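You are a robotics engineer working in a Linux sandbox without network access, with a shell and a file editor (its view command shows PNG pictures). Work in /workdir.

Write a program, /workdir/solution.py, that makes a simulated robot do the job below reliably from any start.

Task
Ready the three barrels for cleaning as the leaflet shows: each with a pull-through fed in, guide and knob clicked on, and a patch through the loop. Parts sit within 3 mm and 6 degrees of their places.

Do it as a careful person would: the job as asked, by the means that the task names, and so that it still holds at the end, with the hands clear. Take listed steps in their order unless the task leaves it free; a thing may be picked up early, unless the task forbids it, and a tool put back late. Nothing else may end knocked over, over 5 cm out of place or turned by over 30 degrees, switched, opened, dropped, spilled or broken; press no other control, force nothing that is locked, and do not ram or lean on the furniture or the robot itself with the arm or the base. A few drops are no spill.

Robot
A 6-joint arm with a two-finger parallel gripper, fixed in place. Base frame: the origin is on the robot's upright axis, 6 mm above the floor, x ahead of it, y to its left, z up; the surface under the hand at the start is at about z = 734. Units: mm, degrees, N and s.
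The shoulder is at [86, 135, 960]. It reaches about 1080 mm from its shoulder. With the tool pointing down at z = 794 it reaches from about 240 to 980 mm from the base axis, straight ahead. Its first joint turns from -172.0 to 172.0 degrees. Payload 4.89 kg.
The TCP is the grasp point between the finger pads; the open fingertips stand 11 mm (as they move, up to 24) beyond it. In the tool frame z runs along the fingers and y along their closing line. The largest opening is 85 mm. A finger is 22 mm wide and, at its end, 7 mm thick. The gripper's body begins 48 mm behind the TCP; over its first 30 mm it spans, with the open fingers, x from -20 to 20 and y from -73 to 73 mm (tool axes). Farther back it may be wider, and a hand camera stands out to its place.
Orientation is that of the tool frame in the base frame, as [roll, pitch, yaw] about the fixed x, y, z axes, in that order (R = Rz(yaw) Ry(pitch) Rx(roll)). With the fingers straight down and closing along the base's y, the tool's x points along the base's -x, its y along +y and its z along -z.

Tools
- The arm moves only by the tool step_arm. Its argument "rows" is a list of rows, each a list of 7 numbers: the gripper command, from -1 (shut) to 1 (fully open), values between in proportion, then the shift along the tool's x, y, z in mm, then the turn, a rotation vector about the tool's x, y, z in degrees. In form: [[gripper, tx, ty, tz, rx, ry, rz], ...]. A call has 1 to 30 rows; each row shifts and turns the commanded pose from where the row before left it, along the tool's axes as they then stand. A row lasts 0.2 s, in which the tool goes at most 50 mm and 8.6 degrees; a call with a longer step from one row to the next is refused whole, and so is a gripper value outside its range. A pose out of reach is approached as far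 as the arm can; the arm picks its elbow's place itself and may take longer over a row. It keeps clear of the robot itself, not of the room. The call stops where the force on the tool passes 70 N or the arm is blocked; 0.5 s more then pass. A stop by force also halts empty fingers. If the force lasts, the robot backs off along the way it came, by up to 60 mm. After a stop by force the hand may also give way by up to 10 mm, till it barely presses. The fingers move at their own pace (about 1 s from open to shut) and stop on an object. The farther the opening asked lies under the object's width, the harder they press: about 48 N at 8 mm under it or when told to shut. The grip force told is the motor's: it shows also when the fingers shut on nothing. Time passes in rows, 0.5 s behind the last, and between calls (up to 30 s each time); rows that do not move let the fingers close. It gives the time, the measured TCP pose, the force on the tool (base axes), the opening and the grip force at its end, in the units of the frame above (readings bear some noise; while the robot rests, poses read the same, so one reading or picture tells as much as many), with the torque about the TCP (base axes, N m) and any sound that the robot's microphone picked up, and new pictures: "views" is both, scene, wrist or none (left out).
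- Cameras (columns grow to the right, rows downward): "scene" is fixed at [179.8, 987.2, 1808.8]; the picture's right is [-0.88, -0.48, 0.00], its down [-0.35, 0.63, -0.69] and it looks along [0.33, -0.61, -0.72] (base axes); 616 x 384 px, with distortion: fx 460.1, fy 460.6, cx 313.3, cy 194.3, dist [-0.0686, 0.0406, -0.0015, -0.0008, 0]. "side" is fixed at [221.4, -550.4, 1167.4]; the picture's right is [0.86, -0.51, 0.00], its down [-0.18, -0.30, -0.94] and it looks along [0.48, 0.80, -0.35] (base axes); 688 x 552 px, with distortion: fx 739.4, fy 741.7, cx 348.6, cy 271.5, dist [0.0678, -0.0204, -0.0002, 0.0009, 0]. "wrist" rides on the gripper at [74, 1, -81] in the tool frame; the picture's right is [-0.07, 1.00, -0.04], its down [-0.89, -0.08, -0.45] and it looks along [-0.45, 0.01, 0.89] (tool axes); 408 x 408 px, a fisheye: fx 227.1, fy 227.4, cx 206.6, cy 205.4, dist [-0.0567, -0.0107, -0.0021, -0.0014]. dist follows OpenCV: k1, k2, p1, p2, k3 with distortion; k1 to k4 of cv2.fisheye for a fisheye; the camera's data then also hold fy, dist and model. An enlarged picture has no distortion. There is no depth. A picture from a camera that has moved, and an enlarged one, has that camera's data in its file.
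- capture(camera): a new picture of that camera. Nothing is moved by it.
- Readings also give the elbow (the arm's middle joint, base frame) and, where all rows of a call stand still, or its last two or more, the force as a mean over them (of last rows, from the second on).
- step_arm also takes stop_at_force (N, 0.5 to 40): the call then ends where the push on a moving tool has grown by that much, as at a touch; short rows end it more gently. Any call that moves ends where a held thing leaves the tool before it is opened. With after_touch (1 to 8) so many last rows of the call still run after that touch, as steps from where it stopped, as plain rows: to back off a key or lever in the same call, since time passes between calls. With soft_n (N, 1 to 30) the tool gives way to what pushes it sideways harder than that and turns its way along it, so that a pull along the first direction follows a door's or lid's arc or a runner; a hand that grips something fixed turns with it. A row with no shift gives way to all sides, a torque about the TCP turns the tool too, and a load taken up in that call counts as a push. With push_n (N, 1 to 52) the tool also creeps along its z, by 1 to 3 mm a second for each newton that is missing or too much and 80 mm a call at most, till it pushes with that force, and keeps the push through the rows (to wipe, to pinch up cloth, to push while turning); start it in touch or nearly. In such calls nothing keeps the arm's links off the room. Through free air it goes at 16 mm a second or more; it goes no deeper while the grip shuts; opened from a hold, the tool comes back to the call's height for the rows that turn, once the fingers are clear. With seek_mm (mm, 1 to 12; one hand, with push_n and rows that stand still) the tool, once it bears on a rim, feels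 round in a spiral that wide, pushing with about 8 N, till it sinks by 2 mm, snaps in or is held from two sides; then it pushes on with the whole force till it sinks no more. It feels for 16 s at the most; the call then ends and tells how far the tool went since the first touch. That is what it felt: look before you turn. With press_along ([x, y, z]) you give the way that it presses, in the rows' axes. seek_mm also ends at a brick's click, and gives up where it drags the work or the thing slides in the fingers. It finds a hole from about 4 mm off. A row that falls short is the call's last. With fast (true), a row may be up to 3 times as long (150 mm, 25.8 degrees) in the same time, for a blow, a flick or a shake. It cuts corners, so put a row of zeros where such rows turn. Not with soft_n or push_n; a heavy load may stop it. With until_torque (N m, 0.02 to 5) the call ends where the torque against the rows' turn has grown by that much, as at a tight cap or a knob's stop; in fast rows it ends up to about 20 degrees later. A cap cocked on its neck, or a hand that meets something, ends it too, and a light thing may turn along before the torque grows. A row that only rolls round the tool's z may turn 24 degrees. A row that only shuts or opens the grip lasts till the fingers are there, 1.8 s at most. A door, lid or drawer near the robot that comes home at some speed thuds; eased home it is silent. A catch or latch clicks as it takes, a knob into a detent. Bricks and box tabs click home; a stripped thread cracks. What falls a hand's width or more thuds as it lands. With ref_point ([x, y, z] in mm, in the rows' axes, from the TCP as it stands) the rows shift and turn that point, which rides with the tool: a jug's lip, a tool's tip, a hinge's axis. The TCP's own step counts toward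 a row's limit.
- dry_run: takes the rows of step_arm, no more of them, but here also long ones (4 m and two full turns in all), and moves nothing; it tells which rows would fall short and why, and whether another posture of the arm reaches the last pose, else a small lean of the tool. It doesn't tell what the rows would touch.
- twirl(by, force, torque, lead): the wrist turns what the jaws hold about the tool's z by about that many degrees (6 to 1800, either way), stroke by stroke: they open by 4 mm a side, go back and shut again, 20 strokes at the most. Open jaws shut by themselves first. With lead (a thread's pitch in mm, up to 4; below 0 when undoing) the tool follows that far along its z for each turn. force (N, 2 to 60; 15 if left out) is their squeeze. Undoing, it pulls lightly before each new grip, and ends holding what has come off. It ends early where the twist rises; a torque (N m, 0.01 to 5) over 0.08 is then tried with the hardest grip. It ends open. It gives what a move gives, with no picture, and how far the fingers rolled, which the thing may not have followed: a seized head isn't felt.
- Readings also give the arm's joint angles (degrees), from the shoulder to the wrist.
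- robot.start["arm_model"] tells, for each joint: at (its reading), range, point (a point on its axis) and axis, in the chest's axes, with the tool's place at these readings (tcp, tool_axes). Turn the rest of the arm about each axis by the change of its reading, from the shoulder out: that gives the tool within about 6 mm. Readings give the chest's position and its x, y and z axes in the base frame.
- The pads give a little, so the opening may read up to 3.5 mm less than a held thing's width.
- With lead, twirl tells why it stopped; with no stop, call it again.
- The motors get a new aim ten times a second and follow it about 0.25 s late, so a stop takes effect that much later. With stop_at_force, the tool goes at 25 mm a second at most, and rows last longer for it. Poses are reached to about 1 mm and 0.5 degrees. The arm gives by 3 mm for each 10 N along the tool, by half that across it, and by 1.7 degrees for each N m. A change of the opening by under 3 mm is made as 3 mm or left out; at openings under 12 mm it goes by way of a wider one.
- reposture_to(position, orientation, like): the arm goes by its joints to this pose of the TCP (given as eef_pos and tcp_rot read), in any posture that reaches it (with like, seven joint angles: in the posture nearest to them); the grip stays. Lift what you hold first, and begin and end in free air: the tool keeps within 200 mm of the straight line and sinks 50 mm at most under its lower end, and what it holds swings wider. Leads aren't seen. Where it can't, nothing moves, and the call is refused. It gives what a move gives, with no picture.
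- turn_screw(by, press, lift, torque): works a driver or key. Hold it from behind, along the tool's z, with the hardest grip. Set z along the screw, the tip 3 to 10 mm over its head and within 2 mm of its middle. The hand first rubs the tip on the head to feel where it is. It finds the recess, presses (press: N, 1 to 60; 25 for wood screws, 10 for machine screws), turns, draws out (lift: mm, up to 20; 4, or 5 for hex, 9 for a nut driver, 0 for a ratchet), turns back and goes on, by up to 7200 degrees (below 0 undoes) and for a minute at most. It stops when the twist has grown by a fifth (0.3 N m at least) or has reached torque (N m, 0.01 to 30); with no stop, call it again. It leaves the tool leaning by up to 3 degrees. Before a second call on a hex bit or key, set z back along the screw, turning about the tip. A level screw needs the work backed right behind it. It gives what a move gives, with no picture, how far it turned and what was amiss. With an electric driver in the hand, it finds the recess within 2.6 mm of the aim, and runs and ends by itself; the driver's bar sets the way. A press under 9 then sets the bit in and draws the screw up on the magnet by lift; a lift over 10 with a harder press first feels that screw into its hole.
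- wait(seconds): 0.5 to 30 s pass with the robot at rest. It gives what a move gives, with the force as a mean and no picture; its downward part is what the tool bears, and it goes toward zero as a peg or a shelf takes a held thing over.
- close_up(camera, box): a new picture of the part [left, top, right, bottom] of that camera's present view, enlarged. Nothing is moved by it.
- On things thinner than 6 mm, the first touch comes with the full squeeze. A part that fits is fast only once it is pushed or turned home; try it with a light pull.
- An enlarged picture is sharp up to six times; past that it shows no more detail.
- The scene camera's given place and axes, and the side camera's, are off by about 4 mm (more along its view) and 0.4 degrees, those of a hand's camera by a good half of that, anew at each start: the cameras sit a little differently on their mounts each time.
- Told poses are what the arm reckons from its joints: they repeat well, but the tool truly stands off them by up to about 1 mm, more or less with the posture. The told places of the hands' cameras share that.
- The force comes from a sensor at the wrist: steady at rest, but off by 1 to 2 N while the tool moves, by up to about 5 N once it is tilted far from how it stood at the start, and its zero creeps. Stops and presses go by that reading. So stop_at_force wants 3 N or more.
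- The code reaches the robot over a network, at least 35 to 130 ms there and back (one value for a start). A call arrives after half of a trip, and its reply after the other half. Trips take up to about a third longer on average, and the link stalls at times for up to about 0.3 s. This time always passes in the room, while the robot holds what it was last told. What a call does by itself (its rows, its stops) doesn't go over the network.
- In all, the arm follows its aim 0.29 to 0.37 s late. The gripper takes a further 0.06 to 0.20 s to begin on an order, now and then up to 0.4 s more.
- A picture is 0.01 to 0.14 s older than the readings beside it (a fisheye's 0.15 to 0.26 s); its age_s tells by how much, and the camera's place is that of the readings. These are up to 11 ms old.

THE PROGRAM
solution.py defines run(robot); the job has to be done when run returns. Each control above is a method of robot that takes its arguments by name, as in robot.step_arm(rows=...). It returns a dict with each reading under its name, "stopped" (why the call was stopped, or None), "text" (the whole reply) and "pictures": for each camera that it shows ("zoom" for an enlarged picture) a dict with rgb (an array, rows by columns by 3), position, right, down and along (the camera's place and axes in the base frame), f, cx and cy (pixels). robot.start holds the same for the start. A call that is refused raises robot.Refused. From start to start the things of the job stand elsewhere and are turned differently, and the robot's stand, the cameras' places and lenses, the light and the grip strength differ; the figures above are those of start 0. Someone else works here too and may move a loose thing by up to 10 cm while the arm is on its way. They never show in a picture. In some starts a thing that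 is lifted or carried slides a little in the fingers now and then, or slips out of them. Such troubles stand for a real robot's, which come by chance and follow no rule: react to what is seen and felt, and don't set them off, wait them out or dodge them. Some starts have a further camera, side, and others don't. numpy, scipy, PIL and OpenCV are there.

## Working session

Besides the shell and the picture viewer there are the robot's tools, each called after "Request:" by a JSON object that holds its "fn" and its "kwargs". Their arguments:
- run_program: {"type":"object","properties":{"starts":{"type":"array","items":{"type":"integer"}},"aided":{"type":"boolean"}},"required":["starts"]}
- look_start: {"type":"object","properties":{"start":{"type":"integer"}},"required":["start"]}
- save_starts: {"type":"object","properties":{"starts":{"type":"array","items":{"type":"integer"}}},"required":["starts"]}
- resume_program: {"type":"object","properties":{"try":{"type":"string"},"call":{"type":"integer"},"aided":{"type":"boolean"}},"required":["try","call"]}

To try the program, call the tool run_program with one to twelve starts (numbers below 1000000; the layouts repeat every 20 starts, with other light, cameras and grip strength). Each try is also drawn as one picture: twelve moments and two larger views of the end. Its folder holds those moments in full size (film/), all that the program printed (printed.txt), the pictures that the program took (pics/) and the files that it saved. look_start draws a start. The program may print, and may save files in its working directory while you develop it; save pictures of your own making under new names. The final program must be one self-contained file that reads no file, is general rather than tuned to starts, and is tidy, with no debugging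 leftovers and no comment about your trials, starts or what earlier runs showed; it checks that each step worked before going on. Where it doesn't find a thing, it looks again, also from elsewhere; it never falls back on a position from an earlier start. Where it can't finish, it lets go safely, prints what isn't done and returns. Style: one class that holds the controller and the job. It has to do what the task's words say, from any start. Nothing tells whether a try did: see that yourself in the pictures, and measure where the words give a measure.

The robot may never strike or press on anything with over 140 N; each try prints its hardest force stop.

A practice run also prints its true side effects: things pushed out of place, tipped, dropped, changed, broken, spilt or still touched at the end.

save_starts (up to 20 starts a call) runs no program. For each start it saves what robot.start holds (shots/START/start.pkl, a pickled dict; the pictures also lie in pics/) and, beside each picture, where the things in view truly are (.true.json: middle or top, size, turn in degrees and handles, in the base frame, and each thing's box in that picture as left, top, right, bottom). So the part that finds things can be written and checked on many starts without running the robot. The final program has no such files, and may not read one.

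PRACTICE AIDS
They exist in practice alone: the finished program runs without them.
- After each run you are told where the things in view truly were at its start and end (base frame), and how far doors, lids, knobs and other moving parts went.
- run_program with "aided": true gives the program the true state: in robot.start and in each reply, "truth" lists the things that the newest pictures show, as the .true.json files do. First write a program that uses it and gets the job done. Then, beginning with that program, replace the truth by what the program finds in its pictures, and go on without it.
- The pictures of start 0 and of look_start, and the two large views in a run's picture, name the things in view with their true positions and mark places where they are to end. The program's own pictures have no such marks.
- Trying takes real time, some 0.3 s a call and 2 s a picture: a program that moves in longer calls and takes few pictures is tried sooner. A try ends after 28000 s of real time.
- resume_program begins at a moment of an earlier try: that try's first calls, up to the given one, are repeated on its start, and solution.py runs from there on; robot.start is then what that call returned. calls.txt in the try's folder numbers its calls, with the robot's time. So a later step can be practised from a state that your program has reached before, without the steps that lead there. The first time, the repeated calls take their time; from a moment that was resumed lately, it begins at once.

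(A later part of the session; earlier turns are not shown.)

```bash
cd /workdir && cat src/a_geom.py src/b_vision.py
```

```text
"""Ready three barrels for cleaning: barrels, guides, pull-throughs, knobs, patches, in the leaflet's order.

Poses are 4x4 matrices in the base frame (mm). Every part has its axis along its own x. Shapes are given at
their nominal size; the kit's true scale is measured on the stand. Things are found by colour and outline in the
wrist camera's pictures, and then placed exactly by fitting the edges of their shapes.
"""
from functools import cache
from itertools import product
from types import SimpleNamespace as Record

import cv2
import numpy as np
from scipy.spatial.transform import Rotation

X, Y, Z = np.eye(3)
inv, norm = np.linalg.inv, np.linalg.norm


# ---------------------------------------------------------------- poses

def pose(position=(0, 0, 0), axes=np.eye(3)):
    result = np.eye(4)
    result[:3, :3], result[:3, 3] = axes, position
    return result


def turn(vector):
    """The rotation matrix of a rotation vector in degrees."""
    return Rotation.from_rotvec(vector, degrees=True).as_matrix()


def turn_vector(axes):
    return Rotation.from_matrix(axes).as_rotvec(degrees=True)


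def apply(frame, points):
    return np.asarray(points, float) @ frame[:3, :3].T + frame[:3, 3]


def shifted(frame, by):
    return pose(frame[:3, 3] + by, frame[:3, :3])


def swung(frame, vector, pivot):
    """The frame, turned about a point."""
    rotation = turn(vector)
    return pose(pivot + rotation @ (frame[:3, 3] - pivot), rotation @ frame[:3, :3])


def unit(v):
    return v / np.maximum(norm(v, axis=-1, keepdims=True), 1e-9)


def heading(degrees):
    return turn(Z * degrees)[:, 0]


def heading_of(v):
    return np.degrees(np.arctan2(v[1], v[0]))


def angle(a, b):
    return np.degrees(np.arctan2(norm(np.cross(a, b)), np.dot(a, b)))


def axes_along(x, up=Z):
    """Axes with the given x, whose z is as near to up as it can be."""
    x = unit(np.asarray(x, float))
    y = np.cross(up, x)
    y = unit(y if norm(y) > 1e-3 else np.cross(X, x))
    return np.column_stack([x, y, np.cross(x, y)])


# ---------------------------------------------------------------- shapes

def box(low, high, frame=np.eye(4)):
    low, high = np.minimum(low, high), np.maximum(low, high)
    return Record(frame=frame @ pose((low + high) / 2), half=(high - low) / 2, outer=None)


def turned(outer, inner=None, frame=np.eye(4)):
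    """A solid of revolution about x, from (x, radius) points of its outside and of its hole."""
    return Record(frame=frame, outer=np.array(outer, float), inner=None if inner is None else np.array(inner, float))


def wire(a, b, radius):
    a, b = np.array(a, float), np.array(b, float)
    return turned([(0, radius), (norm(b - a), radius)], frame=pose(a, axes_along(b - a)))


def distance_to(solids, points):
    """About how far the points are outside the solids; below zero inside."""
    nearest = np.full(points.shape[:-1], np.inf)
    for solid in solids:
        local = (points - solid.frame[:3, 3]) @ solid.frame[:3, :3]
        if solid.outer is None:
            gap = (np.abs(local) - solid.half).max(-1)
        else:
            x, radius = local[..., 0], np.hypot(local[..., 1], local[..., 2])
            ends = np.maximum(solid.outer[0, 0] - x, x - solid.outer[-1, 0])
            gap = np.maximum(radius - np.interp(x, *solid.outer.T), ends)
            if solid.inner is not None:
                gap = np.maximum(gap, np.interp(x, *solid.inner.T, left=-99, right=-99) - radius)
        nearest = np.minimum(nearest, gap)
    return nearest


def edges_of(solid, spacing):
    """Rows of point, tangent and signed radius. A radius marks the outline of a cylinder about that point."""
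    def spread(low, high, least=3, most=24):
        count = int(np.clip((high - low) / spacing, least, most))
        return low + (np.arange(count) + 0.5) * (high - low) / count

    rows = []
    if solid.outer is None:
        for k, along in enumerate((X, Y, Z)):
            for signs in ((0, 1, 1), (0, 1, -1), (0, -1, 1), (0, -1, -1)):
                corner = solid.half * np.roll(signs, k)
                rows += [[*(corner + t * along), *along, 0] for t in spread(-solid.half[k], solid.half[k])]
    else:
        for (x0, r0), (x1, r1) in zip(solid.outer, solid.outer[1:]):
            if r0 == r1:
                rows += [[x, 0, 0, *X, r] for x in spread(x0, x1) for r in (r0, -r0)]
        for x, r in [*solid.outer, *([] if solid.inner is None else solid.inner)]:
            if r > 1.5:
                for a in spread(0, 2 * np.pi * r, 16, 48) / r:
                    rows.append([x, r * np.cos(a), r * np.sin(a), 0, -np.sin(a), np.cos(a), 0])
    rows = np.array(rows)
    return np.column_stack([apply(solid.frame, rows[:, :3]), rows[:, 3:6] @ solid.frame[:3, :3].T, rows[:, 6]])


def shape(solids, spacing=1.5):
    edges = np.vstack([edges_of(solid, spacing) for solid in solids])
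    return Record(solids=solids, edges=edges, low=edges[:, :3].min(0) - 1, high=edges[:, :3].max(0) + 1)


LANES = (52.9, 0, -52.9)
PLATE_TOP = 12
MUZZLE_X, FORK_X, POCKET_X, BREECH_X, FUNNEL_X, CUP_X = -117.1, -86, 46.5, 82.9, 100.7, 149.5
TIP_X, NECK_X, CRIMP_X, LOOP_X, END_X = -138, -118, 118, 138, 173.2
KNOB_HALF, KNOB_DEPTH = 16.5, 14
UPRIGHT = axes_along(Z)
LOOP = [(138, 0.8), (150, 7.2), (160, 9.6), (168, 7.6), (172.4, 2.6)]
LOOP = [(x, y, 0) for x, y in LOOP] + [(x, -y, 0) for x, y in LOOP[::-1]]
POCKETS = [box((POCKET_X - 20.1, y - 14, PLATE_TOP), (POCKET_X + 20.1, y + 14, 36.1)) for y in LANES]
FORKS = [box((FORK_X - 7.2, y - 12.8, PLATE_TOP), (FORK_X + 7.2, y + 12.8, 48.9)) for y in LANES]
CUPS = [turned([(PLATE_TOP, 9.1), (32.7, 9.1)], [(30.6, 5.4), (32.7, 7.4)], pose((CUP_X, y, 0), UPRIGHT)) for y in LANES]
FERRULE, CRIMP = turned([(-138, 1), (-137, 2), (-118, 2)]), turned([(118, 2.25), (138, 2.25)])
SHAPES = {
    'stand': shape([box((-173, -73, 0), (173, 73, PLATE_TOP)), *POCKETS, *FORKS, *CUPS], 3),
    'barrel': shape([turned([(-100, 7), (100, 7)]), box((47.3, -10.2, -20), (79.9, 10.2, 10.1))]),
    'guide': shape([turned([(-14.4, 11.25), (14.4, 11.25)],
                           [(-14.4, 8.75), (-12.85, 7.2), (-3.4, 7.2), (-3.3, 3), (14.4, 9.4)])]),
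    'pull-through': shape([FERRULE, wire(-118 * X, -94 * X, 1.5), wire(-94 * X, 118 * X, 1.5), CRIMP,
                           *[wire(a, b, 0.8) for a, b in zip(LOOP, LOOP[1:])]]),
    'knob': shape([turned([(-16.3, 8.1), (-13.25, 11.2), (16.3, 11.2)], [(13.15, 2.2), (16.3, 5.4)])]),
    'patch': shape([turned([(-25.8, 4.47), (25.8, 4.47)])]),
}


def thing(kind, where, scale=1, form=None):
    """A shape at a pose. Its name stays with every changed copy of it."""
    return Record(name=object(), kind=kind, shape=form or SHAPES[kind], pose=where, scale=scale, sight=Z, rank=0)


def changed(record, **fields):
    return Record(**{**vars(record), **fields})


def cropped(part, keep):
    """The part with only those of its edges that are marked."""
    return changed(part, shape=changed(part.shape, edges=part.shape.edges[keep]))


def frame_of(part):
    return part.pose @ np.diag([part.scale] * 3 + [1])


def clearance(things, points, limit=30):
    """How far each point is from the nearest of the things, up to the limit."""
    nearest = np.full(points.shape[:-1], float(limit))
    for other in things:
        local = apply(inv(frame_of(other)), points)
        near = ((local > other.shape.low - limit) & (local < other.shape.high + limit)).all(-1)
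        if near.any():
            nearest[near] = np.minimum(nearest[near], distance_to(other.shape.solids, local[near]) * other.scale)
    return nearest


def fingertip(opening):
    """How far the fingertips stand beyond the TCP; the fingers swing on links."""
    return -32.95 + np.sqrt(57.15 ** 2 - (opening / 2 - 4.9) ** 2)


@cache
def hand_shape(opening):
    """The camera and the two fingers with their links."""
    tip, half = fingertip(opening), opening / 2
    solids = [box((58, -25, -122), (108, 25, -78))]
    for s in (1, -1):
        solids += [box((-11, s * half, tip - 37.5), (11, s * (half + 7.5), tip)),
                   box((-8, s * (half + 7), tip - 45), (8, s * (half + 15), tip - 5)),
                   box((-18, s * half, -78), (18, s * (half + 16), tip - 39)),
                   box((-14, s * half, -100), (14, s * (half * 0.2 + 65), tip - 47))]
    return shape(solids, 4)


def hand(tool, opening):
    return thing('hand', tool, form=hand_shape(round(opening)))


def pads(tool, opening):
    """The bright sides of the finger pads, as a mark by which the camera sees where the tool is."""
    tip, half = fingertip(opening), opening / 2
    sides = [box((10.99, s * (half + 1.55), tip - 35.8), (11, s * (half + 6.7), tip - 2)) for s in (1, -1)]
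    return thing('pads', tool, form=shape(sides, 2))


# ---------------------------------------------------------------- pictures

def camera_of(picture):
    axes = np.column_stack([picture['right'], picture['down'], picture['along']])
    return pose(picture['position'], Rotation.from_matrix(axes).as_matrix())


def view_of(picture, camera, blockers):
    """A pinhole picture with its camera's pose and the things that may stand in its way."""
    tone = np.log(cv2.GaussianBlur(picture['rgb'].astype(np.float32), (0, 0), 0.8) + 50)
    streaks = cv2.blur(tone, (1, 7))
    grain = max(np.percentile(norm(streaks[:, 2:] - streaks[:, :-2], axis=2), 35), 0.005)
    return Record(tone=tone, grain=grain, camera=camera, f=picture['f'],
                  centre=np.array([picture['cx'], picture['cy']]), blockers=blockers)


def project(view, points):
    local = apply(inv(view.camera), points)
    return view.centre + view.f * local[..., :2] / np.maximum(local[..., 2:], 1)


def within(view, pixels, margin=4):
    return ((pixels > margin) & (pixels < np.array(view.tone.shape[1::-1]) - 1 - margin)).all(-1)


def sample(image, pixels):
    pixels = pixels.astype(np.float32)
    return cv2.remap(image, pixels[..., 0], pixels[..., 1], cv2.INTER_LINEAR, borderMode=cv2.BORDER_REPLICATE)


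def hidden(view, points, things):
    shares = np.concatenate([np.geomspace(0.003, 0.1, 14), np.arange(0.12, 0.8, 0.02)])
    rays = points[:, None] + (view.camera[:3, 3] - points)[:, None] * shares[:, None]
    return clearance(things, rays, 0).min(1) < -0.12


def visible_edges(part, view):
    """The points and tangents, in the shape's own frame, of the edges that the view shows."""
    frame = frame_of(part)
    points, tangents, radii = np.split(part.shape.edges, [3, 6], axis=1)
    to_eye = apply(inv(frame), view.camera[:3, 3]) - points
    to_eye -= tangents * (to_eye * tangents).sum(1, keepdims=True)
    sine = np.minimum(np.abs(radii) / np.maximum(norm(to_eye, axis=1, keepdims=True), 1e-6), 1)
    points = points + unit(np.cross(tangents, to_eye)) * radii * np.sqrt(1 - sine ** 2)
    points = points + unit(to_eye) * np.abs(radii) * sine
    seen = within(view, project(view, apply(frame, points))) & (sine[:, 0] < 0.9)
    blockers = [part] + [other for other in view.blockers if other.name is not part.name]
    seen[seen] = ~hidden(view, apply(frame, points[seen]), blockers)
    return points[seen], tangents[seen]


def outline_shift(part, moved, view):
    """By how many pixels the part's edges lie elsewhere in the view once it has moved."""
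    points, tangents = visible_edges(part, view)
    here, ahead, there = (project(view, apply(frame_of(which), points + by * tangents))
                          for which, by in ((part, 0), (part, 0.1), (moved, 0)))
    return np.percentile(np.abs(((there - here) * unit(ahead - here)[:, ::-1]) @ (1, -1)), 95)


def edge_peaks(view, pixels, normals, reach):
    """The offsets and strengths (0 to 1) of the colour steps that lie along each normal."""
    offsets = np.arange(-reach - 4, reach + 5)
    line = pixels[:, None] + offsets[:, None] * normals[:, None]
    aside = normals[:, None, ::-1] * (1, -1)
    tone = np.mean([sample(view.tone, line + k * aside) for k in (-3, -1.5, 0, 1.5, 3)], axis=0)
    step = norm(tone[:, 2:] - tone[:, :-2], axis=2)
    before, here, after = step[:, 2:-4], step[:, 3:-3], step[:, 4:-2]
    rise = np.maximum(here - np.minimum(step[:, :-6], step[:, 6:]), 0)
    strength = np.where((here >= before) & (here > after), rise ** 2 / (rise ** 2 + (4 * view.grain) ** 2), 0)
    offsets = offsets[4:-4] + 0.5 * (after - before) / np.maximum(2 * here - before - after, 1e-6) * (strength > 0)
    return offsets, strength


def fit(sightings, spread):
    """The parameters that lay the shapes' edges best on the pictures, and the share of edges then matched.

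    sightings(parameters) gives pairs of a thing and a view of it; spread is each parameter's likely size.
    A random search that narrows step by step finds the basin, and least squares finish.
    """
    spread = np.array(spread, float)
    best, chance = np.zeros(len(spread)), np.random.default_rng(0)

    def pixels_at(scaled, along=0.0):
        return [project(view, apply(frame_of(part), points + along * tangents))
                for (part, view), (points, tangents) in zip(sightings(scaled * spread), edges)]

    for width in (1, 0.3, 0):
        pairs = sightings(best * spread)
        edges = [visible_edges(part, view) for part, view in pairs]
        pixels = pixels_at(best)
        if sum(map(len, pixels)) < 10:
            return best * spread, 0.0
        normals = [unit(ahead - here)[:, ::-1] * (1, -1) for here, ahead in zip(pixels, pixels_at(best, 0.1))]
        slopes = np.column_stack([((np.vstack(pixels_at(best + nudge)) - np.vstack(pixels)) * np.vstack(normals)).sum(1)
                                  for nudge in np.eye(len(spread)) * 0.01]) / 0.01
        sway = norm(slopes, axis=1)
        reach = int(np.clip(2.5 * width * sway.max(), 6, 90))
        peaks = [edge_peaks(view, here, normal, reach)
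                 for (_, view), here, normal in zip(pairs, pixels, normals) if len(here)]
        offsets, strength = (np.vstack(column) for column in zip(*peaks))
        rows, steps = np.arange(len(slopes)), np.zeros((1, len(spread)))
        for jitter in width * 0.55 ** np.arange(6 if width else 0):
            blur = np.clip(0.2 * jitter * sway, 1.3, 10)[:, None]
            table = np.pad(strength, ((0, 0), (25, 25)))
            table = np.max([np.roll(table, k, 1) * np.exp(-0.5 * (k / blur) ** 2)
                            for k in range(-int(2.4 * blur.max()), int(2.4 * blur.max()) + 1)], axis=0)
            steps = np.vstack([steps, chance.choice(steps, 1500) + jitter * chance.normal(size=(1500, len(spread)))])
            cells = np.clip(np.rint(steps @ slopes.T).astype(int) + reach + 25, 0, table.shape[1] - 1)
            merit = table[rows, cells].mean(1) - 0.003 * ((best + steps) ** 2).sum(1)
            steps = steps[np.argsort(-merit)[:40]]
        step = steps[0]
        for blur in (2, 1.5, 1.2, 1.2, 1.2):
            misses = offsets - (slopes @ step)[:, None]
            weights = strength * np.exp(-0.5 * (misses / blur) ** 2)
            weighted = slopes.T * weights.sum(1) * 0.3
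            pull = slopes.T @ (weights * misses).sum(1) * 0.3 - (best + step)
            step = step + np.linalg.solve(weighted @ slopes + np.eye(len(spread)), pull)
        best = best + step
    return best * spread, weights.max(1).mean()


def wobbled(views, by, correction=np.eye(4)):
    """The views with their cameras corrected and each turned a little, as their told poses bear noise."""
    return [changed(view, camera=view.camera @ correction @ pose(axes=turn([*wobble, 0])))
            for view, wobble in zip(views, np.reshape(by, (-1, 2)))]


def fitted(part, views, shift, swing, growth=0, wobble=0.06):
    """The part where the views show it, given its likely errors along and about its own axes and in its scale."""
    def moved(by):
        return changed(part, pose=part.pose @ pose(by[:3], turn(by[3:6])), scale=part.scale + by[6])

    by, match = fit(lambda by: [(moved(by), view) for view in wobbled(views, by[7:])],
                    [*np.ones(3) * shift, *np.ones(3) * swing, growth, *[wobble] * 2 * len(views)])
    return changed(moved(by), match=match)


def best_fit(guesses, views, *doubt):
    return max((fitted(guess, views, *doubt) for guess in guesses), key=lambda part: part.match)
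```

```bash
cd /workdir && cat src/c_search.py src/d_arm.py dev.py
```

```text
# ---------------------------------------------------------------- searching

def greenness(r, g, b):
    return np.clip(np.log(g / r), 0, 0.5)


def darkness(r, g, b):
    return -np.log(r)


def matt_darkness(r, g, b):
    """Darkness with narrow highlights filled in."""
    return cv2.morphologyEx(np.nan_to_num(darkness(r, g, b)), cv2.MORPH_CLOSE, np.ones((5, 5))) + 0 * r


def whiteness(r, g, b):
    return np.log(np.minimum(r, b))


def yellowness(r, g, b):
    """How much more yellow a colour is than the wooden racks, which make up most of what is yellowish."""
    yellow = 0.4 * (np.minimum(r, 1.4 * g) + g) - b
    wood = np.percentile(yellow[yellow > 5], 60) if (yellow > 5).any() else 0
    return np.log(np.maximum(yellow - min(wood, 45), 0) + 30)


def blueness(r, g, b):
    return np.clip(np.log(b / np.maximum(r, 0.9 * g)) - 0.03, 0, 0.1) * (g > 0.8 * np.nanmedian(g))


# For each kind: what makes it stand out, then each length and width that it may have from above, with its height.
LOOKS = {
    'stand': (greenness, (346, 146, 12)),
    'barrel': (matt_darkness, (200, 14, 29)),
    'pull-through': (darkness, (236, 4, 23)),
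    'guide': (whiteness, (31, 22, 20)),
    'knob': (yellowness, (33, 22, 20)),
    'patch': (blueness, (14, 14, 36), (52, 9, 8)),
}
# How a part may come to lie: the height of its middle over the table, and its roll, pitch and yaw.
POSTURES = {
    'barrel': [(height, roll, 0, 0) for height in (12, 21, 29) for roll in (0, 45, -45, 90, -90, 180)],
    'pull-through': [(height, roll, 0, 0) for height in (3, 12, 22, 30) for roll in (20, -20)],
    'guide': [(11, 0, 0, 0), (21, 0, 0, 0), (15, 0, 90, 0), (25, 0, 90, 0)],
    'knob': [(11, 0, 0, 0), (21, 0, 0, 0), (16, 0, 90, 0), (26, 0, 90, 0)],
    'patch': [(26, 0, 90, 0), (35, 0, 90, 0)] + [(height, 0, pitch, yaw) for yaw in range(0, 360, 45)
                                                 for height, pitch in ((8, 0), (18, 25), (30, 65))],
}
CELL = 1.5


def plan_view(views, points):
    """The tone at each of a grid of points, from the nearest view that shows it, and where that was taken from."""
    tone, eyes = np.full(points.shape, np.nan, np.float32), np.full(points.shape, 1e6)
    for view in views:
        pixels, eye = project(view, points), view.camera[:3, 3]
        better = within(view, pixels, 1) & (norm(points - eye, axis=2) < norm(points - eyes, axis=2))
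        tone[better], eyes[better] = sample(view.tone, pixels)[better], eye
    return tone, eyes


def bars(image, length, width):
    """For each cell: how well a bar of that size (in cells) stands out there from all its sides, and its heading."""
    rows, columns = image.shape
    length, width, rim = int(length) | 1, int(width) | 1, int(np.clip(width / 4, 3, 7)) | 1
    best, headings = np.zeros_like(image), np.zeros_like(image)
    for degrees in np.arange(0, 180, min(30 * np.clip(width, 7, 35) / length, 10)):
        rotation = turn(Z * -degrees)[:2, :2]
        size = np.abs(rotation) @ (columns, rows)
        warp = np.column_stack([rotation, (size - rotation @ (columns, rows)) / 2])
        level = cv2.warpAffine(image, warp, size.astype(int), borderValue=np.nan)
        unseen = np.isnan(level)
        inside = cv2.blur(np.where(unseen, np.float32(-50), level), (length, width))
        level[unseen] = 50
        side, end = cv2.blur(level, (length, rim)), cv2.blur(level, (max(rim, length // 12) | 1, width))
        beside, beyond = (width + rim) // 2, (length + max(rim, length // 12)) // 2 + 1
        sides = inside - np.maximum(np.roll(side, beside, 0), np.roll(side, -beside, 0))
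        ends = inside - np.maximum(np.roll(end, beyond, 1), np.roll(end, -beyond, 1))
        score = np.cbrt(np.maximum(sides, 0) ** 2 * np.maximum(ends, 0))
        score = cv2.warpAffine(score, warp, (columns, rows), flags=cv2.WARP_INVERSE_MAP | cv2.INTER_LINEAR)
        headings[score > best] = degrees
        best = np.maximum(best, score)
    return best, headings


def search(kind, views, white, low, high, table, scale, count, taken=None):
    """Rough poses of what looks like that kind between the corners low and high, the likeliest first.

    taken(point, sight) tells whether what shows along that line of sight is accounted for already.
    """
    feature, *sizes = LOOKS[kind]
    x, y = np.meshgrid(np.arange(low[0], high[0], CELL), np.arange(low[1], high[1], CELL))
    found = []
    for length, width, height in sizes:
        points = np.dstack([x, y, np.full(x.shape, table + height)])
        tone, eyes = plan_view(views, points)
        colours = np.exp(tone - white).astype(np.float32)
        score, headings = bars(feature(*np.moveaxis(colours, 2, 0)), length * scale / CELL, width * scale / CELL)
        scores = []
        while len(scores) < count and score.max() > 0.3 * max(scores, default=0):
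            cell = np.unravel_index(score.argmax(), score.shape)
            sight = (eyes[cell] - points[cell]) / (eyes[cell] - points[cell])[2]
            if not (taken and taken(points[cell], sight)):
                scores.append(score.max())
                axes = UPRIGHT if length == width else turn(Z * headings[cell])
                found.append(changed(thing(kind, pose(points[cell], axes), scale), score=scores[-1], sight=sight))
            spent = (np.array(cell[::-1], float), (1.7 * length / CELL, (width + 12) / CELL), float(headings[cell]))
            cv2.fillConvexPoly(score, cv2.boxPoints(spent).astype(np.int32), 0)
    return sorted(found, key=lambda rough: -rough.score)[:count]


def either_way(part):
    """The part as it is, and end for end if that looks other."""
    return [part] + [changed(part, pose=part.pose @ pose(axes=turn(Z * 180)))] * (part.kind != 'patch')


def postures(part, table):
    """The ways in which a fallen part may lie on the line of sight along which it shows."""
    middle, ways = part.pose[:3, 3], []
    for height, roll, pitch, yaw in POSTURES[part.kind]:
        axes = turn(Z * (heading_of(part.pose[:3, 0]) + yaw)) @ turn(Y * -pitch) @ turn(X * roll)
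        ways += either_way(changed(part, pose=pose(middle + part.sight * (table + height - middle[2]), axes)))
    return ways


def lengthwise(part):
    """The part at various places along its own axis, since its long edges alone match anywhere there."""
    return [way for x in range(-40, 41, 10) if abs(x) < part.shape.high[0]
            for way in either_way(changed(part, pose=part.pose @ pose(X * x)))]


def showing(views, part):
    axis = apply(frame_of(part), np.linspace(part.shape.low * X, part.shape.high * X, 5))
    return [view for view in views if within(view, project(view, axis), 10).sum() >= 2]


# ---------------------------------------------------------------- the arm and its grasps

SHOULDER = np.array([60, 0, 960])
DOWN = np.diag([1.0, -1, -1])


def arm_state(tool):
    """How far the arm is stretched at that tool pose, and the angles of its first and last joint."""
    wrist = tool[:3, 3] - 242 * tool[:3, 2] - SHOULDER
    swivel = heading_of(wrist) - np.degrees(np.arcsin(134 / max(norm(wrist[:2]), 134)))
    bend = unit(np.cross(heading(swivel + 90), tool[:3, 2]))
    forearm = wrist + 100 * bend
    roll = np.degrees(np.arctan2(np.cross(bend, tool[:3, 0]) @ tool[:3, 2], bend @ tool[:3, 0]))
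    return Record(stretch=np.hypot(forearm @ heading(swivel), forearm[2]), swivel=swivel, roll=roll)


def reachable(tool):
    state = arm_state(tool)
    return 250 < state.stretch < 803 and abs(state.roll) < 167


def within_reach(tool, pivot):
    """The pose, leant towards the robot and twisted about the pivot as little as it takes to reach it."""
    across = unit(np.cross(pivot - SHOULDER, Z))
    for lean in range(0, 50, 3):
        for twist in (0, 16, -16):
            candidate = swung(swung(tool, Z * twist, pivot), across * lean, pivot)
            if reachable(candidate):
                return candidate
    raise Mishap('a place is out of reach')


def workable(tool):
    """Whether the arm reaches the pose, and can come and go there."""
    return all(reachable(shifted(tool, by)) for by in (0 * Z, 70 * Z, 20 * tool[:3, 0], -20 * tool[:3, 0]))


def about_axis(axis, tool):
    """A tool pose given in the frame axis, rolled about that frame's x as little as it takes to reach it."""
    for degrees in sorted(range(-44, 45, 4), key=abs):
        if workable(rolled(axis, degrees) @ tool):
            return rolled(axis, degrees) @ tool
    raise Mishap('a place on the stand is out of reach')


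def lean_and_yaw(tool):
    lean = unit(np.cross(tool[:3, 2], Z)) * angle(-Z, tool[:3, 2])
    return lean, heading_of(turn(-lean) @ tool[:3, 0])


def path(start, goal, step):
    """Poses along the straight way to the goal, turning the way round that the wrist allows."""
    (lean, yaw), (end_lean, end_yaw) = lean_and_yaw(start), lean_and_yaw(goal)
    before, after = arm_state(start), arm_state(goal)
    by_joints = after.swivel - after.roll - before.swivel + before.roll
    sweep = by_joints + (end_yaw - yaw - by_joints + 180) % 360 - 180
    way = goal[:3, 3] - start[:3, 3]
    count = int(max(norm(way) / step, (abs(sweep) + norm(end_lean - lean)) / 8)) + 1
    return [pose(start[:3, 3] + t * way, turn(lean + t * (end_lean - lean)) @ turn(Z * (yaw + t * sweep)) @ DOWN)
            for t in np.arange(1, count + 1) / count]


def rolled(frame, degrees):
    return frame @ pose(axes=turn(X * degrees))


def roll_of(frame):
    return np.degrees(np.arctan2(frame[2, 1], frame[2, 2]))


def tilt_of(tools):
    return np.degrees(np.arccos(np.clip(-tools[..., 2, 2], -1, 1)))


def points_of(part):
    return apply(frame_of(part), part.shape.edges[:, :3])


def centred(in_hand, grip):
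    """A part's pose in the tool's frame once the pads have closed on the point grip of its axis."""
    axis, point = in_hand[:3, 0], apply(in_hand, X * grip)
    return shifted(swung(in_hand, np.degrees(np.cross(axis, unit(axis * (1, 0, 1)))), point), -Y * point[1])


ROLLS = np.array([rolled(np.eye(4), degrees) for degrees in range(0, 360, 4)])
PITCHES = (0, 10, -10, 20, -20, 35, -35, 45, -45, 55, -55, 80, -80, 90, -90)


# ================================================================ development harness
import pickle, time, traceback, os
np.set_printoptions(precision=1, suppress=True, linewidth=200)
NAMES={'stand':'cleaning stand','barrel':'pistol barrel','pull-through':'pull-through','guide':'bore guide','knob':'pull knob','patch':'rolled patch'}
LOG=open('log.txt','w'); MOV=open('moves.txt','w'); DEV=Record(calls=0,pics=0,truth=None,n=0,clock=0,fits=[])
def log(*a):
    print('%3d %4.0f'%(DEV.calls,DEV.clock),*a,file=LOG,flush=True)
class Spy:
    def __init__(s,r): s.r=r; s.start=r.start; s.Refused=r.Refused
    def __getattr__(s,n):
        def f(**k):
            o=getattr(s.r,n)(**k); DEV.calls+=1; DEV.clock=o.get('clock',DEV.clock); DEV.last=o
            if o.get('truth'): DEV.truth=o['truth']
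            if n=='close_up': DEV.pics+=1
            if 'joint angles' in o:
                T=pose(o['eef_pos'],Rotation.from_euler('xyz',o['tcp_rot'],degrees=True).as_matrix()); a=arm_state(T); j=o['joint angles']
                if abs(a.roll-j[-1])>3 or abs(a.swivel-j[0])>3: log('   IK?',j,a)
            if 'eef_pos' in o: print(DEV.calls,o['eef_pos'],o['tcp_rot'],'F',o.get('mean force',o['force']),'M',o['moment'],'w',o['grip_width'],o['grip_force'],len(k.get('rows',[])),k.get('stop_at_force',''),file=MOV,flush=True)
            if o.get('stopped'): log('   STOP',o['stopped'][:60],'of',len(k.get('rows',[])),o['force'])
            for l in o['text'].split('\n'):
                if 'heard' in l or 'short' in l: log('   ',l[:150],o['force'])
            return o
        return f
_view_of=view_of
def view_of(picture,camera,blockers):
    v=_view_of(picture,camera,blockers); v.rgb=picture['rgb']; return v
_fit=fit
def fit(sightings,spread):
    q,m=_fit(sightings,spread); DEV.fits.append((m,sightings(q))); return q,m
def sheet(name,pairs):
    ims=[]
    for part,v in pairs:
        im=v.rgb.copy(); p,t=visible_edges(part,v)
        for u in np.rint(project(v,apply(frame_of(part),p))).astype(int): im[u[1],u[0]]=(255,0,255)
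        ims.append(cv2.resize(im,(408,408)))
    DEV.n+=1; f='d%03d_%s'%(DEV.n,name)
    if ims: cv2.imwrite(f+'.png',np.hstack(ims)[...,::-1])
    lite=lambda t:(t.kind,t.pose,t.scale)
    pickle.dump([(lite(p),dict(rgb=cv2.imencode('.png',v.rgb)[1],f=v.f,cx=v.centre[0],cy=v.centre[1]),v.camera,[lite(b)+(2*b.shape.solids[b.kind=='hand'].frame[1,3]-7.5,) for b in v.blockers if b.name is not p.name]) for p,v in pairs],open(f+'.pkl','wb'))
    return f
def err(p):
    T=[t for t in DEV.truth or [] if t['name']==NAMES[p.kind]]
    if not T: return ''
    c=apply(frame_of(p),{'barrel':(0,0,-5),'pull-through':(18,0,0),'stand':(0,0,24.5)}.get(p.kind,(0,0,0)))
    return 'err %s'%min((c-t['centre'] for t in T),key=norm)
def short(P): return '%s %s'%(P[:3,3],turn_vector(P[:3,:3]))
class Dev(Job):
    def find_stand(s):
        r=super().find_stand(); log('stand',short(s.stand.pose),'%.3f %.2f'%(s.stand.scale,s.stand.match)); return r
    def calibrate(s):
        DEV.fits=[]; m=s.mount
        try: super().calibrate()
        finally: log('calib',short(s.stand.pose),'%.3f'%s.scale,'%.2f %.2f'%(DEV.fits[0][0],max(f[0] for f in DEV.fits[1:])),short(inv(m)@s.mount),err(s.stand),sheet('cal',DEV.fits[0][1]+max(DEV.fits[1:],key=lambda f:f[0])[1]))
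    def take_stock(s,kind,*a,**k):
        super().take_stock(kind,*a,**k); log('stock',kind,*['%s %.2f'%(p.pose[:3,3],p.match) for p in s.loose if p.kind==kind])
    def inspect(s,part,*a,**k):
        DEV.fits=[]; r=super().inspect(part,*a,**k); m,pr=max(DEV.fits,key=lambda f:f[0]); p=r or (pr[0][0] if pr else part)
        log('inspect',part.kind,p.pose[:3,3],'%.2f/%d'%(r.match if r else -m,len(DEV.fits)),'by',short(inv(part.pose)@p.pose),err(p),sheet('ins',pr)); return r
    def follow_stand(s,lane,x):
        DEV.fits=[]; P=s.stand.pose; r=super().follow_stand(lane,x)
        log(' lane',r,*['%.2f'%f[0] for f in DEV.fits],short(inv(P)@s.stand.pose),*(['barrel',(inv(s.goal('barrel',lane))@s.placed['barrel',lane].pose)[:2,3]] if ('barrel',lane) in s.placed else []),sheet('lane',sum((f[1] for f in DEV.fits[-2:]),[]))); return r
    def see_rod(s,lane,low,*a):
        DEV.fits=[]; r=super().see_rod(lane,low,*a); m,pr=max(DEV.fits,key=lambda f:f[0]); E=s.error_of(ROD,lane)
        log(' tip' if low<0 else ' loop',r,'%.2f'%m,E[:3,3],'roll %.0f'%roll_of(E),err(s.placed[ROD,lane]),'knob %s'%(inv(s.goal('knob',lane))@s.carried(s.tool).pose)[:3,3] if s.held else '',sheet('rod',pr)); return r
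    def see_neck(s,lane):
        r=super().see_neck(lane); v,p,b=DEV.neck; im=v.rgb.copy(); cv2.drawMarker(im,tuple(np.rint(project(v,p)).astype(int).tolist()),(255,0,255),0,9); DEV.n+=1; f='d%03d_neck'%DEV.n; cv2.imwrite(f+'.png',im[...,::-1])
        log(' neck %.1f'%r,err(s.placed[ROD,lane]),'knob %s'%(inv(s.goal('knob',lane))@s.carried(s.tool).pose)[:3,3] if s.held else '',(b[::20]*10).round().astype(int),f); return r
    def see_knob(s,lane):
        r=super().see_knob(lane); log(' knob depth %.1f'%r,'%.2f'%s.placed['knob',lane].match,short(s.error_of('knob',lane))); return r
    def report(s,m): log('MISHAP',m); print(DEV.calls,m)
    def confirm(s,kind,lane):
        super().confirm(kind,lane); log('AT',kind,lane,short(s.error_of(kind,lane)))
    def see_held(s,in_hand,*a):
        DEV.fits=[]; r=in_hand; sl=None
        try: r,sl=super().see_held(in_hand,*a); return r,sl
        finally: log(' held',*['%.2f'%f[0] for f in DEV.fits],'SLID' if sl and a[0]>1 else '','w',s.width,(r-in_hand)[:3,3],turn_vector(r[:3,:3]@in_hand[:3,:3].T),err(s.carried(s.tool)),sheet('held',DEV.fits[0][1]))
    def plan_grasp(s,part,goal):
        t=time.process_time(); g=super().plan_grasp(part,goal)
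        if g is None: log(' no grasp for roll %.0f -> %.0f  %.1fs'%(roll_of(part.pose),roll_of(goal),time.process_time()-t)); return g
        r=part.pose@g.on_part; log(' grasp',(inv(r)@part.pose)[:3,3],'tilt %.0f j6 %.0f room %.1f open %.0f back %.1f roll %.0f -> %.0f  %.1fs'%(tilt_of(r),arm_state(r).roll,s.room(r,g.opening),g.opening,g.back,roll_of(part.pose),roll_of(goal),time.process_time()-t)); return g
    def install(s,kind,lane):
        log('=====',kind,lane)
        lite=lambda t:(t.kind,t.pose,t.scale)
        pickle.dump(dict(mount=s.mount,white=s.white,opening=s.opening,lens=s.lens,stand=lite(s.stand),loose=[lite(p) for p in s.loose],placed={k:lite(p) for k,p in s.placed.items()},done=s.done,clearing=s.clearing),open('state%d.pkl'%DEV.calls,'wb'))
        return super().install(kind,lane)
def resumed(robot,path):
    S=pickle.load(open('/workdir/runs/'+path,'rb')); r=Spy(robot); r.start=dict(r.start); r.start['pictures']={'wrist':S['lens']}
    if 'eef_pos' not in r.start: r.start.update({k:v for k,v in r.wait(seconds=0.5).items() if k!='pictures'})
    s=Dev(r); s.mount,s.white,s.opening=S['mount'],S['white'],S['opening']
    s.stand=thing(*S['stand']); s.loose=[changed(thing(*p),match=.8) for p in S['loose']]; s.placed={k:thing(*p) for k,p in S['placed'].items()}
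    s.done=S.get('done',set(s.placed)); c=S.get('clearing'); s.clearing=c if isinstance(c,list) else [] if c is None else [c]
    return s
def truth(s,*kinds):
    s.robot.capture(camera='scene')
    return [np.array([*t['centre'],t['turn'] if 'turn' in t else 0]) for k in kinds for t in DEV.truth if t['name']==NAMES[k]]
def main(robot): Dev(Spy(robot)).run()
def run(robot):
    t=time.time()
    try: main(robot)
    except Exception as e: log(traceback.format_exc()); print('EXC',repr(e))
    print('calls',DEV.calls,'pics',DEV.pics,'real %.0f cpu %.0f'%(time.time()-t,time.process_time()))
```

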